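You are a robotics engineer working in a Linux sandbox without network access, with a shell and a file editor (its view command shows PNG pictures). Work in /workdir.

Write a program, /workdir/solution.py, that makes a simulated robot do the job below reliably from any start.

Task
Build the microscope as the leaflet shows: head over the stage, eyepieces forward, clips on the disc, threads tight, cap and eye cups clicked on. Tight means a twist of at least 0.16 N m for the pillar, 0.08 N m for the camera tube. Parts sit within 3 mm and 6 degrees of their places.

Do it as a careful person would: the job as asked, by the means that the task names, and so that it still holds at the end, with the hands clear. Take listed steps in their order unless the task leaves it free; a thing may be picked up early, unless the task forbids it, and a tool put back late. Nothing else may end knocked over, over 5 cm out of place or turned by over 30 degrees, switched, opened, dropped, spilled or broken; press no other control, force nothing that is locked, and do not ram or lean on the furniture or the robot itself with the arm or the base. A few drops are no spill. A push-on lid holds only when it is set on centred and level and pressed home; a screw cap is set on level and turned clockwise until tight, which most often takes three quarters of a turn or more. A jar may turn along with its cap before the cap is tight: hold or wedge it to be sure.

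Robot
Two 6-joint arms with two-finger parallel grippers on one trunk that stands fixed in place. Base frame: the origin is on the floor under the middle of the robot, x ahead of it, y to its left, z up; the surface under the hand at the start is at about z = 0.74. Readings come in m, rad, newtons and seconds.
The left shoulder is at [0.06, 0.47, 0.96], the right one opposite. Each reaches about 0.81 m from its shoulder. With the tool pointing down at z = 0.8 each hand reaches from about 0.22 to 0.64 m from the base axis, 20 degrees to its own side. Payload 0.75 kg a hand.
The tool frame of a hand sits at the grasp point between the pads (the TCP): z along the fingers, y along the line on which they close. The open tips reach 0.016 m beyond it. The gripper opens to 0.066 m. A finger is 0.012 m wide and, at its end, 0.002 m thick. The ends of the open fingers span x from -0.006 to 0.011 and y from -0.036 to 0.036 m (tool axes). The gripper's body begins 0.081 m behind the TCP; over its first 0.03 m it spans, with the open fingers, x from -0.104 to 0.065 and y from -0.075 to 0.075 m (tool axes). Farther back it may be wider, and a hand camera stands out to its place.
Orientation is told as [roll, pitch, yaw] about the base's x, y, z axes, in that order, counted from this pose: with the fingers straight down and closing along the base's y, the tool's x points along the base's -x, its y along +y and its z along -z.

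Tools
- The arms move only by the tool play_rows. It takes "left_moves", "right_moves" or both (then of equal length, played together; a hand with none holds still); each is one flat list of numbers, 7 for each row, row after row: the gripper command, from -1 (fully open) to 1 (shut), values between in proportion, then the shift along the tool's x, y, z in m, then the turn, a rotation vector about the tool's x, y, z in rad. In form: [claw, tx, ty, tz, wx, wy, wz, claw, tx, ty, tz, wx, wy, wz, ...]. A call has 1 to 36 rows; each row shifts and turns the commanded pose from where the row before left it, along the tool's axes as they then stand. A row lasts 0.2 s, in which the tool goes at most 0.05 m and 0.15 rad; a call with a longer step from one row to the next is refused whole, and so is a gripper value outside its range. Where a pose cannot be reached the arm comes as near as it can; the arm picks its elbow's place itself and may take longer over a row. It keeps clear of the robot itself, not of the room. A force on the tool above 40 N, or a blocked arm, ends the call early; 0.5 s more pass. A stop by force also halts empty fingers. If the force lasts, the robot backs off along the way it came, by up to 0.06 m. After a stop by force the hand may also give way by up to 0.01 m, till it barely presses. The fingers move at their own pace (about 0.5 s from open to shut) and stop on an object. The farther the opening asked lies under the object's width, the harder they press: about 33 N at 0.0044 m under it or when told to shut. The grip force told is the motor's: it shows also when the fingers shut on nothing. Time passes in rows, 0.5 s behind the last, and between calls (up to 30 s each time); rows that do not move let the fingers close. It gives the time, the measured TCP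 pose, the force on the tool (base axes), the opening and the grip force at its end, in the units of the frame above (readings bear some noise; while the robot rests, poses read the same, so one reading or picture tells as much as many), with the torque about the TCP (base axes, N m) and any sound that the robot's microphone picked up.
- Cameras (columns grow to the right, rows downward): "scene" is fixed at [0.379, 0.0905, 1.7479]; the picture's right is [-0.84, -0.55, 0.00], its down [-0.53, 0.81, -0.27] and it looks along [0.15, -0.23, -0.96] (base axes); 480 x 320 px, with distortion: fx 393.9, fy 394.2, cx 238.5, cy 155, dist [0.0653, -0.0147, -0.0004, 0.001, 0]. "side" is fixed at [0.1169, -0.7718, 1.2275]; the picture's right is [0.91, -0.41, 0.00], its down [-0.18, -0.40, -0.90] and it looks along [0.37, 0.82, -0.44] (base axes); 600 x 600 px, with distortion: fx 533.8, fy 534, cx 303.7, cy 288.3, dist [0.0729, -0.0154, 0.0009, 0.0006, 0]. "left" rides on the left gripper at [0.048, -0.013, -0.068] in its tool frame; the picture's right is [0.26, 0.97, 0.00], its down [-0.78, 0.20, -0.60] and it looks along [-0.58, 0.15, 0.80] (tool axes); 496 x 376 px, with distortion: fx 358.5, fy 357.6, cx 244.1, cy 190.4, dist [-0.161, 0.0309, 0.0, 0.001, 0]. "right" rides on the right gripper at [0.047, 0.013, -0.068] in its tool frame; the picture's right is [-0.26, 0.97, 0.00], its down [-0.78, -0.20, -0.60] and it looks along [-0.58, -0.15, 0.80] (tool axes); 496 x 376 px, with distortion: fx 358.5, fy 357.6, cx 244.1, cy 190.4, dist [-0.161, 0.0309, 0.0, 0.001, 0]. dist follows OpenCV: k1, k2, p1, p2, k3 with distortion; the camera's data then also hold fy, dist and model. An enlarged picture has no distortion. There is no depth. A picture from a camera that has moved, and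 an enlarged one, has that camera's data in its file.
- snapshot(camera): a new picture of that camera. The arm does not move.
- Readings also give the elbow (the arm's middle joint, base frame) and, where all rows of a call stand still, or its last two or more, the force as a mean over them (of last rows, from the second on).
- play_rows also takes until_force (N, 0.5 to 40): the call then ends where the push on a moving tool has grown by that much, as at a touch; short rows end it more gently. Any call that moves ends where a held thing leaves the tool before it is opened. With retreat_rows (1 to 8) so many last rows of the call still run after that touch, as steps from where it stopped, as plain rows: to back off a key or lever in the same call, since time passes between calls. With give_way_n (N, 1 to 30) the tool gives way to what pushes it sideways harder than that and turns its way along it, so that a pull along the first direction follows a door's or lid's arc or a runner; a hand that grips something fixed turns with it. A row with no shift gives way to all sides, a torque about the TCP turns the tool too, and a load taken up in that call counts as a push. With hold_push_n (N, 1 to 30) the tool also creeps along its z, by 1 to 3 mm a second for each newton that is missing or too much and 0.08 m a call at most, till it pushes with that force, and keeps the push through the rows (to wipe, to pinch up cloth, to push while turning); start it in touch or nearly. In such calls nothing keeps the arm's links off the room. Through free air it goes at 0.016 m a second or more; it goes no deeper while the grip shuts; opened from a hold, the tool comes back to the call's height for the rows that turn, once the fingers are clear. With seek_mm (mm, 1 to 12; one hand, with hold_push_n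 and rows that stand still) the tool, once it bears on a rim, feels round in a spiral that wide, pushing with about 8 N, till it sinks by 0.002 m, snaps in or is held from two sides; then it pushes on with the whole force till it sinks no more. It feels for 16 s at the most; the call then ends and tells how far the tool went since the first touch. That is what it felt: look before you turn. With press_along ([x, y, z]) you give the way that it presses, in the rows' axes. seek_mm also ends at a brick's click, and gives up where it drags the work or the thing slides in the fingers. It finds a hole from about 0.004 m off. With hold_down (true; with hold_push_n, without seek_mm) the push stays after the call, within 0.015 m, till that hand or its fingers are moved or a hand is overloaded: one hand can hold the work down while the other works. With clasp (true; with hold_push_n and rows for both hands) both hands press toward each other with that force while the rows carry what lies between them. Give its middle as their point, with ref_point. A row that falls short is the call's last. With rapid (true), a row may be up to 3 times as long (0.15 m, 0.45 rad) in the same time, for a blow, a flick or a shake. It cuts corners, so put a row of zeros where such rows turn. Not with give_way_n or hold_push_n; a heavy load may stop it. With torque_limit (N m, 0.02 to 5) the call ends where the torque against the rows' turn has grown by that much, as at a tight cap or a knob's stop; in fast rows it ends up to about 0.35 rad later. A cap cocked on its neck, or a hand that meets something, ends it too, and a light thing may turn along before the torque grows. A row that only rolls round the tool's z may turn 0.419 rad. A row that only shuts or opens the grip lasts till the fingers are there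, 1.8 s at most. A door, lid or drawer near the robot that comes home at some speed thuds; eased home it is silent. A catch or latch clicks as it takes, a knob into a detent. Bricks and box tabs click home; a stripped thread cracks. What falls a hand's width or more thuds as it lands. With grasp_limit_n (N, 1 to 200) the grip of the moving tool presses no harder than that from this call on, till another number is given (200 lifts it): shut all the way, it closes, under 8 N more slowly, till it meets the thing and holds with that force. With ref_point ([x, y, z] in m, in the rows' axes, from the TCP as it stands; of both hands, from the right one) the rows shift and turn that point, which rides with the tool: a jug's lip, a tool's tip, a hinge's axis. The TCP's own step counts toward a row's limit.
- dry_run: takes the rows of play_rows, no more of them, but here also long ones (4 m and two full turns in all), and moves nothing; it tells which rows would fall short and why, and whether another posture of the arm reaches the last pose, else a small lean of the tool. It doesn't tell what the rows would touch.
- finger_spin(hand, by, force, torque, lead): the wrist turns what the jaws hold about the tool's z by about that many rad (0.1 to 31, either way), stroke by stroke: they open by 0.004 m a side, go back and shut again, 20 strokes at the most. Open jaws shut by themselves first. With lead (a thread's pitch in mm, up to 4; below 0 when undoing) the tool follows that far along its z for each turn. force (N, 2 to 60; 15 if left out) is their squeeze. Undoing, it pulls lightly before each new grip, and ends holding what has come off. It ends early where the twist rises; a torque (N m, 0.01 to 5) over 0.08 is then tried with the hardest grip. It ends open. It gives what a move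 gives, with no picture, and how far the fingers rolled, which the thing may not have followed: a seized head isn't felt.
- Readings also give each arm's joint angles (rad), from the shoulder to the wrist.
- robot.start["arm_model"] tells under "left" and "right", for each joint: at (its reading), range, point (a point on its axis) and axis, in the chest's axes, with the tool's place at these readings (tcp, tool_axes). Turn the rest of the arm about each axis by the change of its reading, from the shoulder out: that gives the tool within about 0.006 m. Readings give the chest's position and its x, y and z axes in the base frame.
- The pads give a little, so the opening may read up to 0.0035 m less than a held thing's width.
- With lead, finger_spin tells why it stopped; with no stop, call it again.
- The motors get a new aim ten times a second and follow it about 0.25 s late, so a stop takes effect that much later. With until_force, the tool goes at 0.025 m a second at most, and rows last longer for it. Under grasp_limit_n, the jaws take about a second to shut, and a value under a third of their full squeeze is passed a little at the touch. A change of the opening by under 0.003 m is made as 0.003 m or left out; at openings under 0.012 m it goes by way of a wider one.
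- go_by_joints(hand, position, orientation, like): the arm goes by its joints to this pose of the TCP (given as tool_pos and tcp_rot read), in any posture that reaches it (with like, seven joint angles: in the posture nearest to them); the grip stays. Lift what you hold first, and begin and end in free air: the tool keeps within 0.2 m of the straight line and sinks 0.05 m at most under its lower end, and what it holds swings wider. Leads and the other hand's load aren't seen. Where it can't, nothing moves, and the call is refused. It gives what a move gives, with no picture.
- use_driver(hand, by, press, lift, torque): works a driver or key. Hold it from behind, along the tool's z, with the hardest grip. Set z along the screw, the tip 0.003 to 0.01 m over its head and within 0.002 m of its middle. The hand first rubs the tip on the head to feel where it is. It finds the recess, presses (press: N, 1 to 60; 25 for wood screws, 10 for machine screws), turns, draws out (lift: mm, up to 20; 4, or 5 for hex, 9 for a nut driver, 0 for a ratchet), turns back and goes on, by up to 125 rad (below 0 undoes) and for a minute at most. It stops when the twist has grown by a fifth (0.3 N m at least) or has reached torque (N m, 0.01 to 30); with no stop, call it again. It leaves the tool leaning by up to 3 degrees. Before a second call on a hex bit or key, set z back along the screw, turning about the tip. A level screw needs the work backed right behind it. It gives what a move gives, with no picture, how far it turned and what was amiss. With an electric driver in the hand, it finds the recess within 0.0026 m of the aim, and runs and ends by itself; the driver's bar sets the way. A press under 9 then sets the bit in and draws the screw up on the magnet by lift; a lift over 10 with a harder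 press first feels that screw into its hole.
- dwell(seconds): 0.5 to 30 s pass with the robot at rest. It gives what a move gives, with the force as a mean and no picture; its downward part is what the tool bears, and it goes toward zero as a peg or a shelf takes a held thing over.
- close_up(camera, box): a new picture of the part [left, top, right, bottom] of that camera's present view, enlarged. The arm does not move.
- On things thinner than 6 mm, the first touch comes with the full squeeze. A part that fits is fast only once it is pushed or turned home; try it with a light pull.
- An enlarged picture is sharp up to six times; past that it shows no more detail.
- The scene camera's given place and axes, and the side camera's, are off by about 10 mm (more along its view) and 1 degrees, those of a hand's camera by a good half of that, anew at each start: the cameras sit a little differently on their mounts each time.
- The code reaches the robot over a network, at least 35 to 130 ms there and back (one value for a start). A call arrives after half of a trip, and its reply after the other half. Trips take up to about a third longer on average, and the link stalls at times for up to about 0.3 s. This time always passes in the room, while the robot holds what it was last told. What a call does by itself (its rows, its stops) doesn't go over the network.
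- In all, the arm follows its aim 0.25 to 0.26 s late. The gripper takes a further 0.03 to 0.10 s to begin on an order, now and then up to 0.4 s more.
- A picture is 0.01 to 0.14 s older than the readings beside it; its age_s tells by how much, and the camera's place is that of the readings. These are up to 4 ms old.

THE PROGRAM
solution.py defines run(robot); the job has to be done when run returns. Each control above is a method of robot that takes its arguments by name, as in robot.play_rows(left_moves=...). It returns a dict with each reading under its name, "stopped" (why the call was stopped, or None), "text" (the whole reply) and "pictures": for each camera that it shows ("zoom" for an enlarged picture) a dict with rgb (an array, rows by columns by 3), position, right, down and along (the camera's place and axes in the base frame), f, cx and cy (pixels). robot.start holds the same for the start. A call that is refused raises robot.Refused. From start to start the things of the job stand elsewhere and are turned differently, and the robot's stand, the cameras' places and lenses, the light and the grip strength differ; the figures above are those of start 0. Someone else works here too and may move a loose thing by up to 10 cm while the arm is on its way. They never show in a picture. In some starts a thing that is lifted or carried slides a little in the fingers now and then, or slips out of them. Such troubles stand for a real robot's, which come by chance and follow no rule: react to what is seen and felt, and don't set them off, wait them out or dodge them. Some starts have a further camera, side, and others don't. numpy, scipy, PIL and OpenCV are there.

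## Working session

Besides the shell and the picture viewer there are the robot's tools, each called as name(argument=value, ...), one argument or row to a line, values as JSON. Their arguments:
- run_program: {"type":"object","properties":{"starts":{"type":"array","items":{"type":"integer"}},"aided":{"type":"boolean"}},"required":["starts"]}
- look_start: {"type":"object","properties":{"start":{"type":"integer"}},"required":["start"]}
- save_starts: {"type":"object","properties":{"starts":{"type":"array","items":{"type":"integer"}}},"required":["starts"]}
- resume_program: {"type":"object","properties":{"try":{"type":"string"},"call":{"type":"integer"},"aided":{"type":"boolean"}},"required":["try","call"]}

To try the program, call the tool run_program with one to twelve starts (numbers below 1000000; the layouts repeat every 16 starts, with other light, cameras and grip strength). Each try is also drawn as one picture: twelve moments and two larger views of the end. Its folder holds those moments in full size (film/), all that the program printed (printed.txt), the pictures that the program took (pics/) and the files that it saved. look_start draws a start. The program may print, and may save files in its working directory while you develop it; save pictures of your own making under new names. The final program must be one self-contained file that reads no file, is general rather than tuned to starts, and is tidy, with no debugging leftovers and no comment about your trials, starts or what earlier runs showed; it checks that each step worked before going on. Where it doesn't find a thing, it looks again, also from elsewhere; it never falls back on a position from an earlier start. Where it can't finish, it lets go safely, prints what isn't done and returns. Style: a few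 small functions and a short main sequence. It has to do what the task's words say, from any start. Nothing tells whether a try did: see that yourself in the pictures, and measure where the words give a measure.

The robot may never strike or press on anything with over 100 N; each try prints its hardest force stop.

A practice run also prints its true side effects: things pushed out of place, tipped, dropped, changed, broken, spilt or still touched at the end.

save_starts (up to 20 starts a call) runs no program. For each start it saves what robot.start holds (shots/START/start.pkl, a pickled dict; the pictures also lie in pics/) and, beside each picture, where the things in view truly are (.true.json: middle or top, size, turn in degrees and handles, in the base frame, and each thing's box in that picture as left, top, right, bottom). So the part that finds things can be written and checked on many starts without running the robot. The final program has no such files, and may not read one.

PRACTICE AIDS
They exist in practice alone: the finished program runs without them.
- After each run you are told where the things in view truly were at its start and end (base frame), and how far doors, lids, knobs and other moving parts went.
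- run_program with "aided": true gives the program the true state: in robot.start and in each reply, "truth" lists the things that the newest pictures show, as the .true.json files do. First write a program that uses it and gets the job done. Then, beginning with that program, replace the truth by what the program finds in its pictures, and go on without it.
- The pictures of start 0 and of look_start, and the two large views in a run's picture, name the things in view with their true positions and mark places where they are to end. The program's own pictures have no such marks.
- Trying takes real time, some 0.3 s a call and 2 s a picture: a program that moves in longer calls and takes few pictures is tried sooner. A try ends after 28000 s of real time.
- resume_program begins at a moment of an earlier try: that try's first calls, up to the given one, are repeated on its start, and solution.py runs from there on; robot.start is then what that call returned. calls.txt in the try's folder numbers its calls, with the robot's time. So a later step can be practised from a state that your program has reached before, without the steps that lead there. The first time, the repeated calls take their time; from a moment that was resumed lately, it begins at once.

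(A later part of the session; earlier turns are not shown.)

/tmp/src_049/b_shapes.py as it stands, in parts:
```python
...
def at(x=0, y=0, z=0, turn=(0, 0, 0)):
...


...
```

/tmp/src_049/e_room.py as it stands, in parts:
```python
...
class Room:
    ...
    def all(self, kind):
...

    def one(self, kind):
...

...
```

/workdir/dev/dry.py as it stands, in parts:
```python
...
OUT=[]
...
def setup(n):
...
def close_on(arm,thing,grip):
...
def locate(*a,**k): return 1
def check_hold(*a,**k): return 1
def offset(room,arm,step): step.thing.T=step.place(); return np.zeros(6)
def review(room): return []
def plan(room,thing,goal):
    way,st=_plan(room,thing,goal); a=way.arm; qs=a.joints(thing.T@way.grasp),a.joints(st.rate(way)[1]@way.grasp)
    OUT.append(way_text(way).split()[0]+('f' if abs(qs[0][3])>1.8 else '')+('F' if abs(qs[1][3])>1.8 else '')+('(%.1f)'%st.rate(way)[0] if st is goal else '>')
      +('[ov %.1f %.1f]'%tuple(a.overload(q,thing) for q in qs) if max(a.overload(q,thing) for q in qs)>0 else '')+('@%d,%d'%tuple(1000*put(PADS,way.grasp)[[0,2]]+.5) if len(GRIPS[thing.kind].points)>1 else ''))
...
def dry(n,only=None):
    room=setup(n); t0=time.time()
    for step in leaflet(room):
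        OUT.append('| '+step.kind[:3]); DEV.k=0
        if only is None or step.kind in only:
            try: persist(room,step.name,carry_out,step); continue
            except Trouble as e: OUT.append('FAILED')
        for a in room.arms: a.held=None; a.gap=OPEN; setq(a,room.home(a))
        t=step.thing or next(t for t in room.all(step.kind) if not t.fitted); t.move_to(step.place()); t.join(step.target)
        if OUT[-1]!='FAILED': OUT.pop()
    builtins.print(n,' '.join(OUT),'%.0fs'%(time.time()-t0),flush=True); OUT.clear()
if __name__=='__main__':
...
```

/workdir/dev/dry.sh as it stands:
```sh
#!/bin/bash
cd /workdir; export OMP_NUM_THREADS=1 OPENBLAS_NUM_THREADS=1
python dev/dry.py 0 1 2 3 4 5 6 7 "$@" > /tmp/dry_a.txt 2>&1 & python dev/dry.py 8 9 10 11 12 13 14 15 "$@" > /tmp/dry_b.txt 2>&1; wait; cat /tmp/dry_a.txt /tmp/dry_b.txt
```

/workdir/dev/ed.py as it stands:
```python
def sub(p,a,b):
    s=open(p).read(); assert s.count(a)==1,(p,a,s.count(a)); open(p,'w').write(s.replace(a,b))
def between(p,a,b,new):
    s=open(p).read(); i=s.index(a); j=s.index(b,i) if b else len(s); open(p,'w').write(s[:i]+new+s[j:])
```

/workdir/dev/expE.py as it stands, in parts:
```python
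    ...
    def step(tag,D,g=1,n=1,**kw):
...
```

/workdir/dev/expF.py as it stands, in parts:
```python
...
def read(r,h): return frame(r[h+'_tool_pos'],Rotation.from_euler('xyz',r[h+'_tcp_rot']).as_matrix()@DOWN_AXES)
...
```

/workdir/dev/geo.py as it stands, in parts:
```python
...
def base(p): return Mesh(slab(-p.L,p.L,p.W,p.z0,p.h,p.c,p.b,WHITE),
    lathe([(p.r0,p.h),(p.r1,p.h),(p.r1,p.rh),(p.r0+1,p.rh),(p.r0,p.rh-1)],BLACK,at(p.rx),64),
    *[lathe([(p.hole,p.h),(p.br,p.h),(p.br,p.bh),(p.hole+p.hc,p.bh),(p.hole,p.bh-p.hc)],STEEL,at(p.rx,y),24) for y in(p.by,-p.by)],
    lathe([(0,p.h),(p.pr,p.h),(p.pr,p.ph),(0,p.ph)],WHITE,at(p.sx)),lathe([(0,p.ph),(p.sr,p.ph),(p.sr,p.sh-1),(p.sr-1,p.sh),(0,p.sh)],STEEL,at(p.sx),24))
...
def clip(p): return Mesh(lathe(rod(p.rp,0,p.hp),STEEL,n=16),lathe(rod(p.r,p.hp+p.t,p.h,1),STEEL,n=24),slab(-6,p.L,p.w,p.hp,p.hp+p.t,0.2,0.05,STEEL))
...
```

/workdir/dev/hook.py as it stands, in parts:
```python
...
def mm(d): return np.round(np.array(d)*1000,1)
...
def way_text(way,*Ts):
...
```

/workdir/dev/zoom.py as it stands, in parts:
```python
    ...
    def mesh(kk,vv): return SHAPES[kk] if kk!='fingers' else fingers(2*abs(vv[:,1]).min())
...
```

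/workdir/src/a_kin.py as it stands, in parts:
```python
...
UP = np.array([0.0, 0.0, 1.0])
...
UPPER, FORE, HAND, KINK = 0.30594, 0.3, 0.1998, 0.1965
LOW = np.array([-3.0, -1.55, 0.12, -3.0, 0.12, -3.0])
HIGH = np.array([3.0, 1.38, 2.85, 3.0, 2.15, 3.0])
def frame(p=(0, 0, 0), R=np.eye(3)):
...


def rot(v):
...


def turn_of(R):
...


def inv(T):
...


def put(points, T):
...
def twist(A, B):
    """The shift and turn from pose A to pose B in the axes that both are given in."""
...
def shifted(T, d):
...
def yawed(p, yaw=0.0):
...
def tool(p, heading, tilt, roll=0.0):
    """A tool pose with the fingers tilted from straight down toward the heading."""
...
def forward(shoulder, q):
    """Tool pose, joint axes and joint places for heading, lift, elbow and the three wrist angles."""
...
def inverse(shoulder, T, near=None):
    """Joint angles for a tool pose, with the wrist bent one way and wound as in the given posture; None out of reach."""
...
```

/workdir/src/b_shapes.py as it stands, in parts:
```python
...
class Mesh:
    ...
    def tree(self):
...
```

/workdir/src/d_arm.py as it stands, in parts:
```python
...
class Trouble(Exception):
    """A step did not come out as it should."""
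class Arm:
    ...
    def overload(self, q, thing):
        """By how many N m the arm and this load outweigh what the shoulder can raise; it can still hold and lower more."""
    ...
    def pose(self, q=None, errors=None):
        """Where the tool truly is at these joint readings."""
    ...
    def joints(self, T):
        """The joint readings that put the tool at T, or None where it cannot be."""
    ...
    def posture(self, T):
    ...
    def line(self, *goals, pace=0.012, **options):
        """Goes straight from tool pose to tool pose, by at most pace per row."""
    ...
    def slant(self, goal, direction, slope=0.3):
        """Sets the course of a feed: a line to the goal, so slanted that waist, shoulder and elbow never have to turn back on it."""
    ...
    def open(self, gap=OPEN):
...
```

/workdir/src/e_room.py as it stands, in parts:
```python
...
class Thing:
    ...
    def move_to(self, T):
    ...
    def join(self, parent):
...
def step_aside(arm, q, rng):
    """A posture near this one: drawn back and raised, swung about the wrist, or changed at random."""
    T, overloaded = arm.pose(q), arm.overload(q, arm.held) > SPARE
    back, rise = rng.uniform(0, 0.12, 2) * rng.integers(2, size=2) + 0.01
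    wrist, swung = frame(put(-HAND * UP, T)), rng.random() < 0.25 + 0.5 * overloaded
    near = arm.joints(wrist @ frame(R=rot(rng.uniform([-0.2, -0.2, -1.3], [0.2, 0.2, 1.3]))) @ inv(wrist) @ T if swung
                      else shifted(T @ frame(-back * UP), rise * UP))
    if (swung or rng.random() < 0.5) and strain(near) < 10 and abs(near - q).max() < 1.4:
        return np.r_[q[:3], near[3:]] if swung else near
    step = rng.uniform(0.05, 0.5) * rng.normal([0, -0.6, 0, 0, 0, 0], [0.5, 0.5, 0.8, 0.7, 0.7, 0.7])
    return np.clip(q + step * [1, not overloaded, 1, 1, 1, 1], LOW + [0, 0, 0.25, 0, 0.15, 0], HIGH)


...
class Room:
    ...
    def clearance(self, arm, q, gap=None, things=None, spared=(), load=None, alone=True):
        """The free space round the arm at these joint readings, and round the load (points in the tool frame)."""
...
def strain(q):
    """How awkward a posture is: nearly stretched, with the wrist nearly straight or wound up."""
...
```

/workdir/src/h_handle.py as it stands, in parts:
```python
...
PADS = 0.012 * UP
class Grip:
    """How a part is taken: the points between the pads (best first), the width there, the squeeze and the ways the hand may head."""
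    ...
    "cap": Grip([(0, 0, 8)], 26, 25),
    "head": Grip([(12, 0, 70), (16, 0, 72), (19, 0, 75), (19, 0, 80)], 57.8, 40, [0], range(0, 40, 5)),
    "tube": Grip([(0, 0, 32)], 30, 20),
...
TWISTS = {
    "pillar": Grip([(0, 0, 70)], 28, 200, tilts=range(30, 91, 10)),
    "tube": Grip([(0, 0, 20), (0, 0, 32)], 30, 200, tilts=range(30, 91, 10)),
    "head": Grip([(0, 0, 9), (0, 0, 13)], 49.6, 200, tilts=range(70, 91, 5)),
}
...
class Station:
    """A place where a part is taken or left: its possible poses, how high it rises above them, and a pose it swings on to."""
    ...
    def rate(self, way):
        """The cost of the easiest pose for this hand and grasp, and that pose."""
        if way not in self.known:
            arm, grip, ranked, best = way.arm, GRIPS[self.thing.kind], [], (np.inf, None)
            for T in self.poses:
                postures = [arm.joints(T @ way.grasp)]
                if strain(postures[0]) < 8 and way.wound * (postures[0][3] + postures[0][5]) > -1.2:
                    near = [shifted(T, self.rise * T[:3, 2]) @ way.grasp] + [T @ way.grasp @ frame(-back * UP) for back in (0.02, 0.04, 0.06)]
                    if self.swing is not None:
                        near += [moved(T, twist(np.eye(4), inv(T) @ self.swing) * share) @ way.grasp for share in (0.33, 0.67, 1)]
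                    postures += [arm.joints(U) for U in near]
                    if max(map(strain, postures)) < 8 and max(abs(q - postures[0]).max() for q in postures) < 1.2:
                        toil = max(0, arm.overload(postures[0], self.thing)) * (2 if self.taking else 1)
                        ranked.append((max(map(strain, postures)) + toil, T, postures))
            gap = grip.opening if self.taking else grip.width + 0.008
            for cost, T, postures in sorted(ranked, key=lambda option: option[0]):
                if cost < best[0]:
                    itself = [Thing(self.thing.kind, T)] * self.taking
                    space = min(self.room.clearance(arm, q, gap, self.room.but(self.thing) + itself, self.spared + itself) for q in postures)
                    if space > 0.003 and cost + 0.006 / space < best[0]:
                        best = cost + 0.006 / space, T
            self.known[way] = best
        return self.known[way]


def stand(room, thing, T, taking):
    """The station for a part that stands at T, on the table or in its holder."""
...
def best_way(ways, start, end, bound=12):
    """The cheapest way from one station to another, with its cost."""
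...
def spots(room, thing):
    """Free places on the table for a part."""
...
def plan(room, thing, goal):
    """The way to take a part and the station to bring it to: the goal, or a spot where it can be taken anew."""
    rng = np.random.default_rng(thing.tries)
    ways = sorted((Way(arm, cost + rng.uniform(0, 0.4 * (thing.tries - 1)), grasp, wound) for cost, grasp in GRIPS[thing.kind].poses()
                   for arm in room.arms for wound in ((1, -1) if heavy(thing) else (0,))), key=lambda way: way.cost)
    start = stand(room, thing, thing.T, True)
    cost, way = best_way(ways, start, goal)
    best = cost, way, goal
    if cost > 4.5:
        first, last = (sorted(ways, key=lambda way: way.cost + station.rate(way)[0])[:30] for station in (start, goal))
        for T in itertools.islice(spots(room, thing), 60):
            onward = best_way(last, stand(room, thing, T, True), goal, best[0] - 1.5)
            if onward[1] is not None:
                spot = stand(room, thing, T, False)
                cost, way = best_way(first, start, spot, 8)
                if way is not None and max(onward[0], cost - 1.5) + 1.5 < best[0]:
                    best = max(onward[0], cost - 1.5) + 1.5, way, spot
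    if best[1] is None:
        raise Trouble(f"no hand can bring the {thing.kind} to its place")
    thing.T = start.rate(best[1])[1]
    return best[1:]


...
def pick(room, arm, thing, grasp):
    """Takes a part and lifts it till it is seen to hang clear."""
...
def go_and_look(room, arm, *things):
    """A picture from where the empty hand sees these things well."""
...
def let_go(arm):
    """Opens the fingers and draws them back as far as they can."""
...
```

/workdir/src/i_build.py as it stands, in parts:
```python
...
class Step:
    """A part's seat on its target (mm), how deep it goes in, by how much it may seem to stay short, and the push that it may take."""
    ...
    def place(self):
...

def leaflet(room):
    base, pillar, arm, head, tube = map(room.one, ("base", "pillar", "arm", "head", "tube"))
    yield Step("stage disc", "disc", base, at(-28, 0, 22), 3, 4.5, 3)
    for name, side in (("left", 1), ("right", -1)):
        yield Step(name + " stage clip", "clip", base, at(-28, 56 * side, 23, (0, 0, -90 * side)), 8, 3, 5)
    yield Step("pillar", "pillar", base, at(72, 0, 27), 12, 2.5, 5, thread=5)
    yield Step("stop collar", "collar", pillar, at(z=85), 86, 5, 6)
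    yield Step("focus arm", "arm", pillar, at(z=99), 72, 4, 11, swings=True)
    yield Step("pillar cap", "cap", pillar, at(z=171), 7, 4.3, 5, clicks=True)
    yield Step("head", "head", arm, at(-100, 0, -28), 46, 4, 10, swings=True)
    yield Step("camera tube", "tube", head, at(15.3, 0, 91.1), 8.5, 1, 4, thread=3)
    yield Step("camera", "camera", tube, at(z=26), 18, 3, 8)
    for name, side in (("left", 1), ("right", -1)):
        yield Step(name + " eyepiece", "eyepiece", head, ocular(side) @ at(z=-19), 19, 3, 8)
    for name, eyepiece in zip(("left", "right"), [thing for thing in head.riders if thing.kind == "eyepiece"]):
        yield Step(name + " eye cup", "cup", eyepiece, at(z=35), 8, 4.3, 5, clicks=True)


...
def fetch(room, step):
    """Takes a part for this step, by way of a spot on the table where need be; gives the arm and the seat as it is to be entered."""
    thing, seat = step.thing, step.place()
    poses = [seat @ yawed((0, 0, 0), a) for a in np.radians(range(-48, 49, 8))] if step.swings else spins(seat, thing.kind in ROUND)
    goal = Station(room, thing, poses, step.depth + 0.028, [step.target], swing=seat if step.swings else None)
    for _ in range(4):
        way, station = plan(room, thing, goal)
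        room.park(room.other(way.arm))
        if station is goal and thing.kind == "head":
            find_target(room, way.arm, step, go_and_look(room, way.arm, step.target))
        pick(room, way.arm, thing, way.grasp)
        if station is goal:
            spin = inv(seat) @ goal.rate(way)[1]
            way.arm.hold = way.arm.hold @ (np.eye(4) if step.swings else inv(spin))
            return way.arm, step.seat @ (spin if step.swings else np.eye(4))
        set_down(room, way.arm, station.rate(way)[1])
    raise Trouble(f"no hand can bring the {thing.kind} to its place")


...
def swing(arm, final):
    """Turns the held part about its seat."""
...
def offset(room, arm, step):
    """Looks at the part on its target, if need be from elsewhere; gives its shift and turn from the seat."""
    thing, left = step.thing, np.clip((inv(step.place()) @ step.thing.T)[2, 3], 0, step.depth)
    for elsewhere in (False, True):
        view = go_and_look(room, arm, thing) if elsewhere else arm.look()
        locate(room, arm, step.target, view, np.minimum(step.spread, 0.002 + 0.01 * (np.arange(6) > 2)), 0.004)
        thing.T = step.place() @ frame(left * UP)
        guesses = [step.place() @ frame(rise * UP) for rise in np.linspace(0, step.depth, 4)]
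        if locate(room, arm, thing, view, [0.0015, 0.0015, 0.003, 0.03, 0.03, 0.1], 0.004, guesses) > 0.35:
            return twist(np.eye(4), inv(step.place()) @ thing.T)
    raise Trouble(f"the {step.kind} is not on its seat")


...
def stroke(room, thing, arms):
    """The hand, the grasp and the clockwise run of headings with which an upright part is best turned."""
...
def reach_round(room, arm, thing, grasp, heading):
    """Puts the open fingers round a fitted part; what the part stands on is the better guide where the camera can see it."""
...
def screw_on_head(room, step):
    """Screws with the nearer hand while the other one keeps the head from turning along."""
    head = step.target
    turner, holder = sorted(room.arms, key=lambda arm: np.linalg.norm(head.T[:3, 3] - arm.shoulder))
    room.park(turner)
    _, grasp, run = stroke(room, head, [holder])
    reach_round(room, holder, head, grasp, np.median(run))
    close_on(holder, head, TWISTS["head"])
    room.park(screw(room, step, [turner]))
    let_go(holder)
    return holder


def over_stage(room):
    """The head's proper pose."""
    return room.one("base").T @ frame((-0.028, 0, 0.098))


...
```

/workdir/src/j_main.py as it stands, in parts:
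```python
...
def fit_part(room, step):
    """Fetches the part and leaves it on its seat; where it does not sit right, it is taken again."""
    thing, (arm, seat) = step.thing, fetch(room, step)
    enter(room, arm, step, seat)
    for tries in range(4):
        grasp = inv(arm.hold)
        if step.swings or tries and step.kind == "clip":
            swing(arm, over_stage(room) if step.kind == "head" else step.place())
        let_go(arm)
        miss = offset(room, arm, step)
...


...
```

```bash
cd /workdir; cat > /tmp/th.py <<'E'
import sys; sys.argv=['x']
__name__='m'
exec(open('/workdir/dev/dry.py').read())
import builtins; P=builtins.print
for n in range(16):
    room=setup(n); base=room.one('base'); head=room.one('head'); out=[]
    arm=min(room.arms,key=lambda a:np.linalg.norm(a.shoulder-base.T[:3,3])); s=-np.sign(arm.shoulder[1])
    for sw,free in((0,0),(0,1),(20,1),(30,1),(40,1)):
      o=[]
      for pt,tilt in(((12,0,70),20),((16,0,72),25)):
        g=tool(np.array(pt)/1000,0,np.radians(tilt),np.pi)@frame(-PADS)
        ring=base.T@yawed((.072,0,0),s*np.radians(sw))@frame((-.1,0,.098))
        qs=[arm.joints(ring@yawed((0,0,0),np.radians(a))@g) for a in(range(-48,49,8) if free else [0])]
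        qs=[q for q in qs if q is not None]
        if not qs: o.append(' --/--- '); continue
        q=max(qs,key=lambda q:q[2]); o.append('%3d/%4.1f'%(np.degrees(q[2]),arm.overload(q,head)))
      out.append(' '.join(o))
    P('%2d'%n,arm.name[0],'%4.0f'%np.degrees(turn_of(base.T[:3,:3])[2]),' | '.join(out))
E
python /tmp/th.py
```

```text
 0 r   -8  17/ 1.7  26/ 1.6 |  35/ 1.4  43/ 1.2 |  47/ 0.8  53/ 0.6 |  50/ 0.6  56/ 0.5 |  51/ 0.5  57/ 0.4
 1 r   -8  36/ 1.0  41/ 0.9 |  48/ 0.7  54/ 0.6 |  57/ 0.2  62/ 0.0 |  59/-0.0  64/-0.2 |  60/-0.1  65/-0.2
 2 l    3  --/---   19/ 1.9 |  26/ 1.7  36/ 1.5 |  39/ 1.2  46/ 1.0 |  41/ 1.1  48/ 0.9 |  43/ 1.0  49/ 0.9
 3 r  -11  35/ 1.0  40/ 1.0 |  49/ 0.7  55/ 0.5 |  59/ 0.0  64/-0.1 |  62/-0.2  67/-0.3 |  63/-0.3  68/-0.4
 4 r   -4  36/ 1.1  41/ 1.0 |  47/ 0.8  53/ 0.6 |  56/ 0.2  62/ 0.0 |  59/ 0.1  64/-0.1 |  59/-0.0  64/-0.2
 5 r    1  33/ 1.3  39/ 1.2 |  41/ 1.1  48/ 0.9 |  49/ 0.7  55/ 0.5 |  50/ 0.6  55/ 0.5 |  50/ 0.6  56/ 0.5
 6 r   -3  --/---   18/ 1.9 |  28/ 1.7  37/ 1.5 |  41/ 1.1  48/ 1.0 |  43/ 1.0  50/ 0.8 |  44/ 0.9  51/ 0.8
 7 r   -1  54/ 0.1  58/-0.0 |  61/-0.1  66/-0.3 |  68/-0.7  73/-0.8 |  70/-0.8  74/-0.9 |  70/-0.8  75/-1.0
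 8 r    8  23/ 1.7  32/ 1.6 |  31/ 1.6  39/ 1.4 |  39/ 1.2  46/ 1.0 |  40/ 1.2  47/ 1.0 |  38/ 1.2  46/ 1.1
 9 r    5  16/ 1.9  27/ 1.7 |  29/ 1.6  38/ 1.5 |  39/ 1.2  46/ 1.1 |  40/ 1.2  47/ 1.0 |  40/ 1.2  47/ 1.0
10 r   14  26/ 1.7  35/ 1.5 |  30/ 1.6  39/ 1.4 |  36/ 1.3  44/ 1.2 |  36/ 1.3  44/ 1.2 |  34/ 1.4  42/ 1.3
11 r   19  36/ 1.3  43/ 1.1 |  38/ 1.2  46/ 1.1 |  42/ 1.1  49/ 0.9 |  41/ 1.1  47/ 1.0 |  38/ 1.2  45/ 1.1
12 r    0  55/ 0.1  59/-0.0 |  61/-0.1  66/-0.3 |  67/-0.6  72/-0.7 |  69/-0.7  73/-0.8 |  69/-0.7  73/-0.9
13 r   -1  39/ 1.0  44/ 0.9 |  48/ 0.7  54/ 0.6 |  56/ 0.2  61/ 0.1 |  58/ 0.1  63/-0.0 |  58/ 0.1  64/-0.1
14 r    6  47/ 0.6  51/ 0.5 |  52/ 0.5  58/ 0.3 |  58/ 0.1  63/-0.1 |  59/ 0.0  64/-0.1 |  59/ 0.0  64/-0.1
15 r    1  45/ 0.7  50/ 0.6 |  51/ 0.5  57/ 0.4 |  58/ 0.1  63/-0.1 |  59/ 0.0  64/-0.2 |  59/ 0.0  64/-0.2
```

```bash
cd /workdir; python - <<'E'
import sys; sys.path.insert(0,'dev')
from ed import *
sub('src/e_room.py',"""    if (swung or rng.random() < 0.5) and strain(near) < 10 and abs(near - q).max() < 1.4:
""","""    if (swung or rng.random() < 0.5) and near is not None and near[4] > 0.24 and (swung or near[2] > 0.36) and abs(near - q).max() < 1.6:
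""")
sub('src/e_room.py',"rng.uniform([-0.2, -0.2, -1.3], [0.2, 0.2, 1.3])","rng.uniform([-0.2, -0.2, -1.5], [0.2, 0.2, 1.5])")
sub('src/h_handle.py',"Grip([(12, 0, 70), (16, 0, 72), (19, 0, 75), (19, 0, 80)], 57.8, 40, [0], range(0, 40, 5))","Grip([(12, 0, 70), (16, 0, 72)], 57.8, 40, [0], range(0, 30, 5))")
sub('src/i_build.py','''    yield Step("focus arm", "arm", pillar, at(z=99), 72, 4, 11, swings=True)
''','''    toward_hand = -20 * np.sign(nearest_first(room, base)[0].shoulder[1])
    yield Step("focus arm", "arm", pillar, at(z=99, turn=(0, 0, toward_hand)), 72, 4, 11, swings=True)
''')
sub('src/i_build.py','''def leaflet(room):
''','''def nearest_first(room, thing):
    return sorted(room.arms, key=lambda arm: np.linalg.norm(thing.T[:3, 3] - arm.shoulder))


def leaflet(room):
    """The steps in their order; the focus arm is left swung toward the hand that has to bring the heavy head."""
''')
sub('src/i_build.py',"sorted(room.arms, key=lambda arm: np.linalg.norm(head.T[:3, 3] - arm.shoulder))","nearest_first(room, head)")
sub('src/i_build.py',"swing=seat if step.swings else None","swing=seat if step.kind == \"arm\" else None")
sub('src/j_main.py','''        if step.swings or tries and step.kind == "clip":
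            swing(arm, over_stage(room) if step.kind == "head" else step.place())
''','''        if step.kind == "arm" or tries and step.kind == "clip":
            swing(arm, step.place())
''')
between('src/i_build.py','def over_stage',None,'''def turn_head(room, arm, swivel, turn):
    """Swivels the head round the pillar by one angle and, as far as one stroke goes, turns it about its own axis by another."""
    head, pivot, across = room.one("head"), room.one("pillar").T[:3, 3], room.one("base").T[:3, 1]
    _, grasp, run = stroke(room, head, [arm])
    turn = np.clip(turn, run[-1] - run[0], run[0] - run[-1])
    reach_round(room, arm, head, grasp, np.median(run) - turn / 2)
    close_on(arm, head, TWISTS["head"])
    hold = inv(arm.pose()) @ shifted(head.T, arm.pose()[:3, 1] * ((arm.pose() - head.T)[:3, 3] @ arm.pose()[:3, 1]))
    path = [frame(pivot + rot(share * swivel * UP) @ (head.T[:3, 3] - pivot), rot(share * turn * UP) @ head.T[:3, :3]) @ inv(hold)
            for share in (0.25, 0.5, 0.75, 1)]
    arm.line(*path, pace=0.005)
    aim = path[-1]
    for _ in range(5):
        lag = (path[-1] - arm.pose())[:3, 3] @ across
        if abs(lag) < 0.0004:
            break
        aim = shifted(aim, 0.8 * lag * across)
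        arm.line(aim)
    head.move_to(arm.pose() @ hold)
    let_go(arm)


def straighten(room, slack):
    """Turns the head and the focus arm till the head stands over the stage with its eyepieces forward."""
    base, bracket, head = map(room.one, ("base", "arm", "head"))
    arm = nearest_first(room, head)[0]
    for tries in range(7):
        view = go_and_look(room, arm, head, base)
        for thing, spread in ((base, [0.004, 0.004, 0.002, 0.004, 0.004, 0.02]), (head, [0.003, 0.006, 0.002, 0.02, 0.02, 0.1])):
            if locate(room, arm, thing, view, spread) < 0.4:
                raise Trouble(f"the {thing.kind} is not where it was")
        _, aside, *_, turn = twist(np.eye(4), inv(base.T) @ head.T)
        swivel = np.arcsin(np.clip(aside / 0.1, -1, 1))
        bracket.T = frame(bracket.T[:3, 3], base.T[:3, :3] @ rot(-swivel * UP))
        if abs(aside) < slack * (0.0008 + 0.0002 * tries) and abs(turn) < slack * (0.018 + 0.004 * tries):
            return
        turn_head(room, arm, swivel, -turn)
    raise Trouble("the head does not stay over the stage")
''')
E
grep -n "over_stage\|swings" src/*.py dev/m14.py dev/dry.py | cut -c1-170
```

```text
src/h_handle.py:59:    """A place where a part is taken or left: its possible poses, how high it rises above them, and a pose it swings on to."""
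src/i_build.py:8:    def __init__(self, name, kind, target, seat, depth, short, force, swings=False, clicks=False, thread=0):
src/i_build.py:11:        self.force, self.swings, self.clicks = force, swings, clicks
src/i_build.py:32:    yield Step("focus arm", "arm", pillar, at(z=99, turn=(0, 0, toward_hand)), 72, 4, 11, swings=True)
src/i_build.py:34:    yield Step("head", "head", arm, at(-100, 0, -28), 46, 4, 10, swings=True)
src/i_build.py:51:    poses = [seat @ yawed((0, 0, 0), a) for a in np.radians(range(-48, 49, 8))] if step.swings else spins(seat, thing.kind in ROUND)
src/i_build.py:61:            way.arm.hold = way.arm.hold @ (np.eye(4) if step.swings else inv(spin))
src/i_build.py:62:            return way.arm, step.seat @ (spin if step.swings else np.eye(4))
```

```bash
cd /workdir; python - <<'E'
import sys; sys.path.insert(0,'dev')
from ed import *
sub('src/i_build.py','''    thing, left = step.thing, np.clip((inv(step.place()) @ step.thing.T)[2, 3], 0, step.depth)
''','''    thing, (_, _, left, _, _, turn) = step.thing, twist(np.eye(4), inv(step.place()) @ step.thing.T)
''')
sub('src/i_build.py','''        thing.T = step.place() @ frame(left * UP)
        guesses = [step.place() @ frame(rise * UP) for rise in np.linspace(0, step.depth, 4)]
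''','''        thing.T, *guesses = [step.place() @ yawed(rise * UP, turn) for rise in (np.clip(left, 0, step.depth), *np.linspace(0, step.depth, 4))]
''')
sub('dev/dry.py',"def offset(room,arm,step): step.thing.T=step.place(); return np.zeros(6)","def offset(room,arm,step):\n    if step.kind!='head': step.thing.T=step.place()\n    return np.zeros(6)\n_th=turn_head\ndef turn_head(room,arm,a,b): OUT.append('turn(%d,%d)'%(np.degrees(a),np.degrees(b))); _th(room,arm,a,b)")
sub('dev/dry.py',"t.move_to(step.place()); t.join(step.target)\n","t.move_to(step.place()); t.join(step.target)\n        if step.kind=='head': room.one('arm').move_to(room.one('pillar').T@frame((0,0,.099)))\n")
E
(bash dev/dry.sh pillar arm head > /tmp/dry_all.txt 2>&1 &) ; sleep 570; cat /tmp/dry_a.txt /tmp/dry_b.txt
```

```text
0 | pil L70^>[ov 1.0 -4.1]@0,150 lean13 R50^(1.1)@0,72 | arm R45^(1.9)[ov -0.8 0.3] | hea !!head: no hand can bring the head to its place !!head: no hand can bring the head to its place !!head: no hand can bring the head to its place !!head: no hand can bring the head to its place !!head: no hand can bring the head to its place !!head: no hand can bring the head to its place FAILED 101s
1 | pil L50^>[ov 0.0 -2.7]@0,72 R50^(1.0)@0,72 | arm R45^(1.3) | hea L15>[ov 1.3 -0.5]@12,70 raise1.22 R20(1.0)[ov -0.2 0.2]@12,70 turn(-19,-36) 50s
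2 | pil L60^(1.4)[ov 0.8 -0.2]@0,150 | arm R30^> L50>[ov 1.3 -3.8] !!focus arm: no free way for the left arm !!focus arm: no free way for the left arm !!focus arm: no free way for the left arm !!focus arm: no free way for the left arm !!focus arm: no free way for the left arm !!focus arm: no free way for the left arm FAILED | hea L20(3.5)[ov 1.5 1.2]@12,70 raise1.40 turn(20,44) 207s
3 | pil L70^>[ov 1.1 -3.8]@0,120 lean28 raise0.49 R50^(1.0)@0,72 | arm R45^(1.3) | hea L15^>[ov 1.7 -0.9]@16,72 raise1.55 R20(0.8)[ov -0.1 0.0]@12,70 turn(-19,-43) 84s
4 | pil L60^(2.4)[ov -0.1 0.5]@0,150 lean18 | arm R50^f(1.2) | hea L15^>[ov 1.3 -0.8]@16,72 raise1.23 lean14 R20(1.0)[ov -0.1 0.2]@12,70 turn(-20,-35) 24s
5 | pil L50^>[ov 0.6 -1.4]@0,72 lean14 R50^(1.1)@0,72 | arm R50^(1.7)[ov -0.8 0.3] lean14 | hea L5^>[ov 0.9 -1.1]@12,70 raise0.80 R20(1.8)[ov -0.1 0.7]@12,70 turn(-20,-28) 38s
6 | pil L60^>[ov 0.7 -0.1]@0,120 R50^(1.3)[ov -3.8 0.1]@0,72 | arm R45^(3.0)[ov -1.3 0.7] | hea L20^>[ov 1.9 -0.7]@16,72 raise1.78 R20(3.1)[ov -0.1 1.1]@12,70 turn(-20,-43) 42s
8 | pil L50^>[ov 0.8 -1.6]@0,72 lean16 raise0.54 R50^(1.6)[ov -2.8 0.2]@0,72 lean18 | arm R25^> R50^(2.5)[ov -0.7 0.7] | hea L15>[ov 1.6 0.2]@12,70 raise1.54 lean14 R20(3.5)[ov -1.1 1.2]@12,70 lean15 turn(-19,-27) 61s
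9 | pil L60^>[ov 1.1 -4.2]@0,150 lean20 raise0.57 R60^(1.3)[ov -0.4 0.1]@0,98 | arm R30^> R55^(2.2)[ov -0.6 0.6] | hea !!head: no hand can bring the head to its place !!head: no hand can bring the head to its place !!head: no hand can bring the head to its place !!head: no hand can bring the head to its place !!head: no hand can bring the head to its place !!head: no hand can bring the head to its place FAILED 133s
10 | pil L60^>[ov 0.5 -1.8]@0,98 lean16 R50^(1.8)[ov -2.8 0.4]@0,72 | arm R50(2.5)[ov -1.2 0.8] | hea !!head: no hand can bring the head to its place !!head: no hand can bring the head to its place !!head: no hand can bring the head to its place !!head: no hand can bring the head to its place !!head: no hand can bring the head to its place !!head: no hand can bring the head to its place FAILED 53s
11 | pil L60^>[ov 0.5 0.0]@0,98 lean16 R50^(1.4)[ov -2.2 0.2]@0,72 | arm R50f(1.9)[ov -1.9 0.6] | hea L20>[ov 1.8 0.2]@12,70 raise1.71 R20(2.8)[ov -1.0 1.0]@12,70 turn(-20,-20) 43s
12 | pil L50^>[ov 0.3 -3.3]@0,72 R50^(0.9)@0,72 | arm R40^(1.3) | hea L10^>[ov 1.0 -0.9]@12,70 raise0.89 R15(0.7)[ov 0.0 -0.3]@12,70 lean12 turn(-19,-20) 62s
13 | pil L60^(2.7)[ov -0.5 0.6]@0,150 | arm R50^f(1.3) lean13 | hea L15^>[ov 1.0 -0.8]@16,72 raise0.85 R20(1.1)[ov -0.2 0.2]@12,70 turn(-20,-36) 23s
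14 | pil L60^>[ov 0.2 -0.2]@0,98 R50^(1.0)@0,72 lean25 | arm R40^(1.6)[ov -0.6 0.0] lean12 | hea L20>[ov 1.8 0.0]@12,70 raise1.68 R20(0.8)[ov -0.9 0.1]@12,70 turn(-19,-27) 61s
```

```bash
cd /workdir; cat > /tmp/th.py <<'E'
import sys; sys.argv=['x']
__name__='m'
exec(open('/workdir/dev/dry.py').read())
import builtins; P=builtins.print
for n in (0,9,10,6,11,2):
    room=setup(n); head=room.one('head'); arm=room.arms[1]
    P(n,mm(head.T[:3,3]),np.degrees(turn_of(head.T[:3,:3])[2]).round())
    for pt in ((12,0,70),(16,0,72),(19,0,75),(22,0,72),(24,0,70),(19,0,80)):
      o=[]
      for tilt in (15,20,25,30,35):
        g=tool(np.array(pt)/1000,0,np.radians(tilt),np.pi)@frame(-PADS)
        qs=[arm.joints(T) for T in [head.T@g,shifted(head.T,.03*UP)@g]+[head.T@g@frame(-b*UP) for b in(.02,.04,.06)]]
        if any(q is None for q in qs): o.append('      --       '); continue
        o.append('%2d/%2d ov%.1f %4.1f'%(np.degrees(qs[0][2]),np.degrees(min(q[2] for q in qs)),arm.overload(qs[0],head),1e3*min(room.clearance(arm,q,.066,room.things,[head]) for q in qs)))
      P('   ',pt,' | '.join(o))
E
python /tmp/th.py; tail -1 /tmp/dry_a.txt; tail -1 /tmp/dry_b.txt
```

```text
0 [586.4 100.4 740. ] -3.0
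    (12, 0, 70)       --        | 21/18 ov2.2  0.9 | 33/31 ov2.0  0.3 | 41/40 ov1.8  0.3 | 47/46 ov1.7  0.6
    (16, 0, 72)       --        | 18/13 ov2.3  3.5 | 31/28 ov2.1  0.5 | 39/38 ov1.9  0.6 | 46/45 ov1.8  0.6
    (19, 0, 75)       --        | 14/ 8 ov2.4  6.4 | 29/26 ov2.2  3.6 | 38/36 ov2.0  0.8 | 45/43 ov1.8  0.6
    (22, 0, 72)       --        |       --        | 27/24 ov2.2  0.9 | 36/35 ov2.0  0.7 | 43/42 ov1.9  0.5
    (24, 0, 70)       --        |       --        | 26/23 ov2.3  2.4 | 35/34 ov2.1  0.3 | 43/42 ov1.9  0.6
    (19, 0, 80)       --        |       --        | 28/26 ov2.1  6.0 | 37/36 ov2.0  2.9 | 44/43 ov1.8  1.0
9 [592.4 110.8 740. ] -1.0
    (12, 0, 70)       --        | 22/19 ov2.2  0.9 | 33/31 ov2.0  0.3 | 41/40 ov1.8  0.3 | 47/46 ov1.7  0.6
    (16, 0, 72)       --        | 18/14 ov2.3  3.5 | 31/29 ov2.1  0.5 | 39/38 ov1.9  0.6 | 46/45 ov1.7  0.6
    (19, 0, 75)       --        | 15/ 9 ov2.3  6.4 | 29/26 ov2.1  3.6 | 38/36 ov2.0  0.8 | 45/43 ov1.8  0.6
    (22, 0, 72)       --        |       --        | 27/25 ov2.2  0.9 | 37/35 ov2.0  0.7 | 44/42 ov1.9  0.5
    (24, 0, 70)       --        |       --        | 26/24 ov2.2  2.4 | 36/34 ov2.1  0.3 | 43/42 ov1.9  0.6
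    (19, 0, 80)       --        | 14/ 7 ov2.3  8.2 | 29/26 ov2.1  6.0 | 38/36 ov1.9  2.9 | 44/43 ov1.8  1.0
10 [585.4 113.  740. ] 0.0
    (12, 0, 70)       --        | 27/25 ov2.0  0.9 | 37/35 ov1.8  0.3 | 44/43 ov1.7  0.3 | 50/49 ov1.5  0.6
    (16, 0, 72)       --        | 25/21 ov2.1  3.5 | 35/33 ov1.9  0.5 | 42/41 ov1.7  0.6 | 48/47 ov1.6  0.6
    (19, 0, 75)       --        | 22/18 ov2.2  6.4 | 33/31 ov2.0  3.6 | 41/39 ov1.8  0.8 | 47/46 ov1.6  0.6
    (22, 0, 72)       --        | 20/16 ov2.2  6.2 | 32/30 ov2.0  0.9 | 40/38 ov1.9  0.7 | 46/45 ov1.7  0.5
    (24, 0, 70)       --        | 18/14 ov2.3  6.4 | 31/29 ov2.1  2.4 | 39/38 ov1.9  0.3 | 46/45 ov1.7  0.6
    (19, 0, 80)       --        | 22/18 ov2.2  8.2 | 33/30 ov2.0  6.0 | 41/39 ov1.8  2.9 | 47/46 ov1.6  1.0
6 [575.4 115.  740. ] 0.0
    (12, 0, 70) 23/19 ov2.0  2.8 | 34/32 ov1.8  0.9 | 42/40 ov1.6  0.3 | 48/47 ov1.5  0.3 | 54/53 ov1.3  0.6
    (16, 0, 72) 19/15 ov2.1  6.3 | 32/29 ov1.9  3.5 | 40/38 ov1.7  0.5 | 47/45 ov1.5  0.6 | 52/51 ov1.4  0.6
    (19, 0, 75) 16/10 ov2.2  6.7 | 30/27 ov1.9  6.4 | 39/37 ov1.8  3.6 | 46/44 ov1.6  0.8 | 51/50 ov1.4  0.6
    (22, 0, 72)       --        | 28/25 ov2.0  6.2 | 37/36 ov1.8  0.9 | 45/43 ov1.6  0.7 | 50/49 ov1.5  0.5
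    (24, 0, 70)       --        | 27/24 ov2.0  6.4 | 37/35 ov1.9  2.4 | 44/43 ov1.7  0.3 | 50/49 ov1.5  0.6
    (19, 0, 80) 16/ 9 ov2.2  9.2 | 29/26 ov1.9  8.2 | 38/36 ov1.7  6.0 | 45/44 ov1.6  2.9 | 51/50 ov1.4  1.0
11 [575.4 115.  740. ] 0.0
    (12, 0, 70) 23/19 ov2.0  2.8 | 34/31 ov1.8  0.9 | 42/40 ov1.6  0.3 | 48/47 ov1.5  0.3 | 54/53 ov1.3  0.6
    (16, 0, 72) 19/15 ov2.1  6.3 | 31/29 ov1.9  3.5 | 40/38 ov1.7  0.5 | 47/45 ov1.5  0.6 | 52/51 ov1.4  0.6
    (19, 0, 75) 16/10 ov2.2  6.7 | 30/27 ov1.9  6.4 | 39/37 ov1.8  3.6 | 45/44 ov1.6  0.8 | 51/50 ov1.4  0.6
    (22, 0, 72)       --        | 28/25 ov2.0  6.2 | 37/35 ov1.8  0.9 | 44/43 ov1.6  0.7 | 50/49 ov1.5  0.5
    (24, 0, 70)       --        | 27/24 ov2.1  6.4 | 36/35 ov1.9  2.4 | 44/42 ov1.7  0.3 | 50/49 ov1.5  0.6
    (19, 0, 80) 15/ 8 ov2.2  9.2 | 29/26 ov1.9  8.2 | 38/36 ov1.8  6.0 | 45/44 ov1.6  2.9 | 51/50 ov1.4  1.0
2 [614.1 210.6 740. ] 13.0
    (12, 0, 70) 32/30 ov1.7  2.8 | 40/39 ov1.5  0.9 | 47/46 ov1.3  0.3 | 53/51 ov1.2  0.3 | 57/56 ov1.0  0.6
    (16, 0, 72) 30/27 ov1.8  6.3 | 39/37 ov1.6  3.5 | 46/44 ov1.4  0.5 | 51/50 ov1.2  0.6 | 56/55 ov1.1  0.6
    (19, 0, 75) 28/25 ov1.8  6.7 | 37/35 ov1.6  6.4 | 44/43 ov1.5  3.6 | 50/49 ov1.3  0.8 | 55/54 ov1.2  0.6
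    (22, 0, 72) 26/23 ov1.9  6.2 | 36/34 ov1.7  6.2 | 43/42 ov1.5  0.9 | 49/48 ov1.4  0.7 | 54/53 ov1.2  0.5
    (24, 0, 70) 25/22 ov1.9  6.4 | 35/33 ov1.7  6.4 | 43/41 ov1.6  2.4 | 49/48 ov1.4  0.3 | 54/53 ov1.3  0.6
    (19, 0, 80) 28/24 ov1.8  9.2 | 37/35 ov1.6  8.2 | 44/42 ov1.5  6.0 | 50/49 ov1.3  2.9 | 55/54 ov1.1  1.0
6 | pil L60^>[ov 0.7 -0.1]@0,120 R50^(1.3)[ov -3.8 0.1]@0,72 | arm R45^(3.0)[ov -1.3 0.7] | hea L20^>[ov 1.9 -0.7]@16,72 raise1.78 R20(3.1)[ov -0.1 1.1]@12,70 turn(-20,-43) 42s
14 | pil L60^>[ov 0.2 -0.2]@0,98 R50^(1.0)@0,72 lean25 | arm R40^(1.6)[ov -0.6 0.0] lean12 | hea L20>[ov 1.8 0.0]@12,70 raise1.68 R20(0.8)[ov -0.9 0.1]@12,70 turn(-19,-27) 61s
```

```bash
cd /workdir; python - <<'E'
import sys; sys.path.insert(0,'dev')
from ed import *
sub('src/h_handle.py',"Grip([(12, 0, 70), (16, 0, 72)], 57.8","Grip([(12, 0, 70), (16, 0, 72), (19, 0, 75)], 57.8")
E
cat > /tmp/t2.py <<'E'
import sys; sys.argv=['x']
__name__='m'
exec(open('/workdir/dev/dry.py').read())
import builtins; P=builtins.print
room=setup(2)
for step in leaflet(room):
    if step.kind=='arm': break
    t=next(t for t in room.all(step.kind) if not t.fitted); t.move_to(step.place()); t.join(step.target)
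th=step.thing=room.one('arm'); th.tries=1
im=np.full((800,800,3),255,np.uint8); px=lambda p:(int(400-1000*p[1]),int(900-1000*p[0]))
for t in room.things:
    for p in put(t.mesh.tree.data,t.T): cv2.circle(im,px(p),1,(0,0,0))
P(room.left_edge,room.right_edge,mm(th.T[:3,3]))
S=list(itertools.islice(spots(room,th),60)); P(len(S))
for T in S: cv2.arrowedLine(im,px(put(np.array([-.1,0,0]),T)),px(T[:3,3]),(255,0,0),1)
seat=step.place(); goal=Station(room,th,[seat@yawed((0,0,0),a) for a in np.radians(range(-48,49,8))],step.depth+.028,[step.target],swing=seat)
for i in range(2):
    way,st=plan(room,th,goal); P(OUT[-1],way_text(way,th.T,st.rate(way)[1]),mm(st.rate(way)[1][:3,3])); T=th.T=st.rate(way)[1]
    cv2.arrowedLine(im,px(put(np.array([-.1,0,0]),T)),px(T[:3,3]),(0,0,255),2)
    if st is goal: break
cv2.imwrite('/tmp/p.png',im)
E
python /tmp/t2.py; cat /tmp/dry_all.txt | grep "^7\|^15"
```

```text
0.26556444201952006 -0.154 [ 565.3 -123.8  740. ]
40
R30^> R30^ h0 [  42   63   54  -32   48 -110] [ 51  61  58 -33  67 -72] [ 470.2 -129.3  740. ]
L50>[ov 1.3 -3.8] L50 h0 [-59  75  40  38  21 -47] [ -62   50   94   40   76 -150] [325.6 254.2 740. ]
```

View /tmp/p.png

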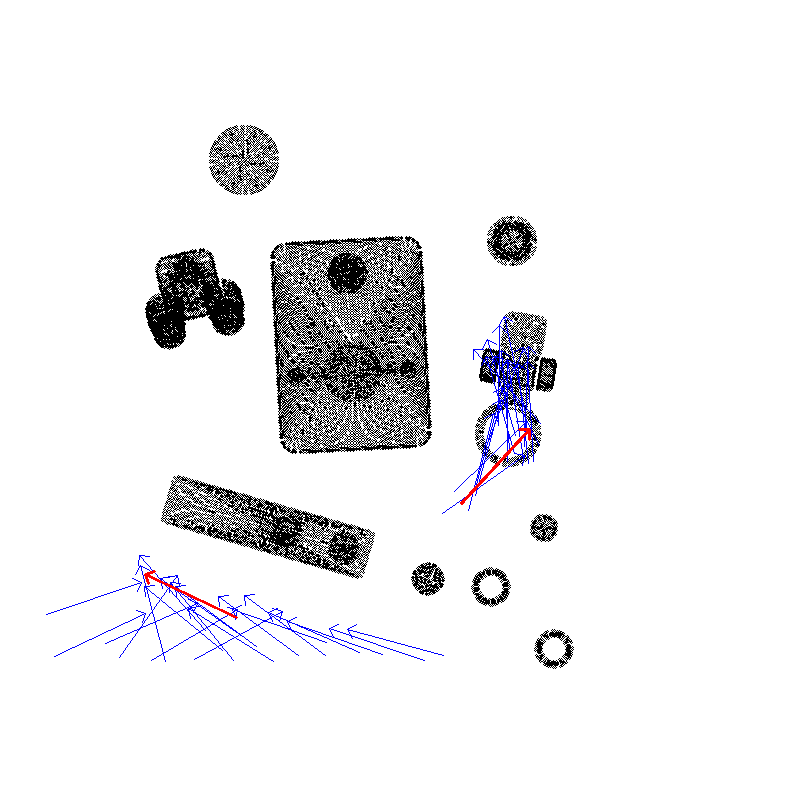

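```bash
cd /workdir; python - <<'E'
import sys; sys.path.insert(0,'dev')
from ed import *
between('src/h_handle.py','''        first, last = (sorted''','''    if best[1] is None:''','''        first, last = (sorted(ways, key=lambda way: way.cost + station.rate(way)[0])[:30] for station in (start, goal))
        easy = [way for way in ways if way.arm is last[0].arm][:12]
        for T in itertools.islice(spots(room, thing), 60):
            there, spot = stand(room, thing, T, True), stand(room, thing, T, False)
            onward = best_way(last, there, goal, best[0] - 1.5)[0]
            if onward > 8 and goal.rate(last[0])[0] < 8:
                onward = min(onward, 8 + 0.3 * min(there.rate(way)[0] for way in easy))
            if onward < best[0] - 1.5:
                cost, way = best_way(first, start, spot, 8)
                if way is not None and max(onward + 1.5, cost) < best[0]:
                    best = max(onward + 1.5, cost), way, spot
''')
sub('src/h_handle.py','''                        toil = max(0, arm.overload(postures[0], self.thing)) * (2 if self.taking else 1)
                        ranked.append((max(map(strain, postures)) + toil, T, postures))
''','''                        toil = max(0, arm.overload(postures[0], self.thing))
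                        if toil < 1.15 or not self.taking or self.thing.kind == "head":
                            ranked.append((max(map(strain, postures)) + toil * (1 + self.taking), T, postures))
''')
E
export OMP_NUM_THREADS=1 OPENBLAS_NUM_THREADS=1; (timeout 560 python dev/dry.py 2 7 15 pillar arm head > /tmp/a.txt 2>&1 &  timeout 560 python dev/dry.py 0 9 10 head > /tmp/b.txt 2>&1; wait); cat /tmp/a.txt /tmp/b.txt
```

```text
2 | pil L60^(1.4)[ov 0.8 -0.2]@0,150 | arm R25^>[ov 0.1 -0.9] L45>[ov 1.0 -3.9] !!focus arm: no free way for the left arm !!focus arm: no free way for the left arm !!focus arm: no free way for the left arm !!focus arm: no free way for the left arm !!focus arm: no free way for the left arm !!focus arm: no free way for the left arm FAILED | hea L25(2.5)[ov 1.5 1.1]@19,75 raise1.35 lean13 turn(20,43) 225s
7 | pil R80^fF(0.8)[ov 1.0 -1.3]@0,150 lean12 | arm R40^(1.2) lean12 | hea !!head: no hand can bring the head to its place !!head: no hand can bring the head to its place !!head: no hand can bring the head to its place !!head: no hand can bring the head to its place !!head: no hand can bring the head to its place !!head: no hand can bring the head to its place FAILED 54s
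0 | hea L25^>[ov 2.2 -0.3]@19,75 raise2.04 R20(2.0)[ov -0.2 0.8]@12,70 lean13 turn(-20,-44) 21s
9 | hea L25^>[ov 2.1 0.0]@19,75 raise2.03 R25(2.6)[ov -1.0 1.1]@19,75 turn(-20,-35) 18s
10 | hea L20>[ov 2.0 1.3]@12,70 raise1.93 raise1.36 R25(2.9)[ov -1.5 1.2]@19,75 turn(-20,-19) 19s
```

```bash
cd /workdir; cat >> /tmp/t2.py <<'E'
a=way.arm; th.T=T0; pick(room,a,th,way.grasp); load=put(th.mesh.coarse,a.hold)
g=st.rate(way)[1]@inv(a.hold); q=a.posture(shifted(g,-(0.028)*a.slant(g,-UP)))
P(np.degrees(a.q).round(),a.overload(a.q,th),room.clearance(a,a.q,load=load),np.degrees(q).round(),room.clearance(a,q,load=load))
rng=np.random.default_rng(0); best=[]
for i in range(3000):
    s=a.q+[0,0,rng.uniform(-.5,0),0,0,0]; w=forward(a.shoulder,s)[2][4]; l=rng.uniform(-.6,.6,2); R=rot([*l,0])@rot([0,0,rng.uniform(-2,2)])@forward(a.shoulder,a.q)[0][:3,:3]
    s=inverse(a.shoulder,frame(w+HAND*R[:,2],R))
    if s is not None and (s>LOW).all() and (s<HIGH).all() and a.overload(s,th)<.6 and room.clearance(a,s,load=load)>.015: best.append((np.degrees(np.linalg.norm(l)).round(),a.overload(s,th).round(2),np.degrees(s).round().tolist()))
for b in sorted(best)[:6]: P(b)
E
sed -i 's/    way,st=plan(room,th,goal); P/    T0=th.T; way,st=plan(room,th,goal); P/' /tmp/t2.py; sed -i 's/for n in (0,9,10,6,11,2)/for n in (7,)/; s/arm=room.arms\[1\]/arm=room.arms[int(sys.argv0)]/; s/^import sys; /import sys; sys.argv0=sys.argv[1]; /' /tmp/th.py; python /tmp/t2.py & python /tmp/th.py 0; python /tmp/th.py 1; wait
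```

```text
7 [555.3  65.2 740. ] 6.0
    (12, 0, 70)       --        |       --        |       --        |       --        |       --       
    (16, 0, 72)       --        |       --        |       --        |       --        |       --       
    (19, 0, 75)       --        |       --        |       --        |       --        |       --       
    (22, 0, 72)       --        |       --        |       --        |       --        |       --       
    (24, 0, 70)       --        |       --        |       --        |       --        |       --       
    (19, 0, 80)       --        |       --        |       --        |       --        |       --       
7 [555.3  65.2 740. ] 6.0
    (12, 0, 70)       --        | 14/ 9 ov2.3  0.9 | 26/24 ov2.1  0.3 | 34/32 ov1.9  0.3 | 40/39 ov1.8  0.6
    (16, 0, 72)       --        |       --        | 24/21 ov2.2  0.5 | 32/31 ov2.0  0.6 | 39/37 ov1.9  0.6
    (19, 0, 75)       --        |       --        | 22/19 ov2.2  3.6 | 31/29 ov2.1  0.8 | 37/36 ov1.9  0.6
    (22, 0, 72)       --        |       --        | 20/17 ov2.3  0.9 | 30/28 ov2.1  0.7 | 36/35 ov2.0  0.5
    (24, 0, 70)       --        |       --        | 19/16 ov2.3  2.4 | 29/27 ov2.1  0.3 | 36/35 ov2.0  0.6
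    (19, 0, 80)       --        |       --        | 22/18 ov2.2  6.0 | 31/29 ov2.0  2.9 | 37/36 ov1.9  1.0
0.26556444201952006 -0.154 [ 565.3 -123.8  740. ]
40
R25^>[ov 0.1 -0.9] R25^ h0 [  41   64   49  -24   52 -118] [ 52  61  56 -25  72 -64] [ 444.5 -124.3  740. ]
L40>[ov 1.1 -4.0] L40 h0 [-58  72  39   4  29  -6] [ -59   44   98   36   67 -146] [325.6 254.2 740. ]
[-58.  73.  32.   3.  35.  -5.] 1.3517180953719254 0.02879251327481272 [ -60.   39.  100.   34.   70. -145.] 0.014159884857917646
(np.float64(2.0), np.float64(0.04), [-58.0, 73.0, 19.0, 38.0, 105.0, -107.0])
(np.float64(2.0), np.float64(0.37), [-58.0, 73.0, 14.0, -41.0, 96.0, 91.0])
(np.float64(2.0), np.float64(0.42), [-58.0, 73.0, 20.0, 40.0, 91.0, -92.0])
(np.float64(3.0), np.float64(0.45), [-58.0, 73.0, 19.0, 37.0, 90.0, -93.0])
(np.float64(3.0), np.float64(0.56), [-58.0, 73.0, 20.0, 43.0, 85.0, -91.0])
(np.float64(3.0), np.float64(0.59), [-58.0, 73.0, 9.0, 37.0, 91.0, -80.0])
```

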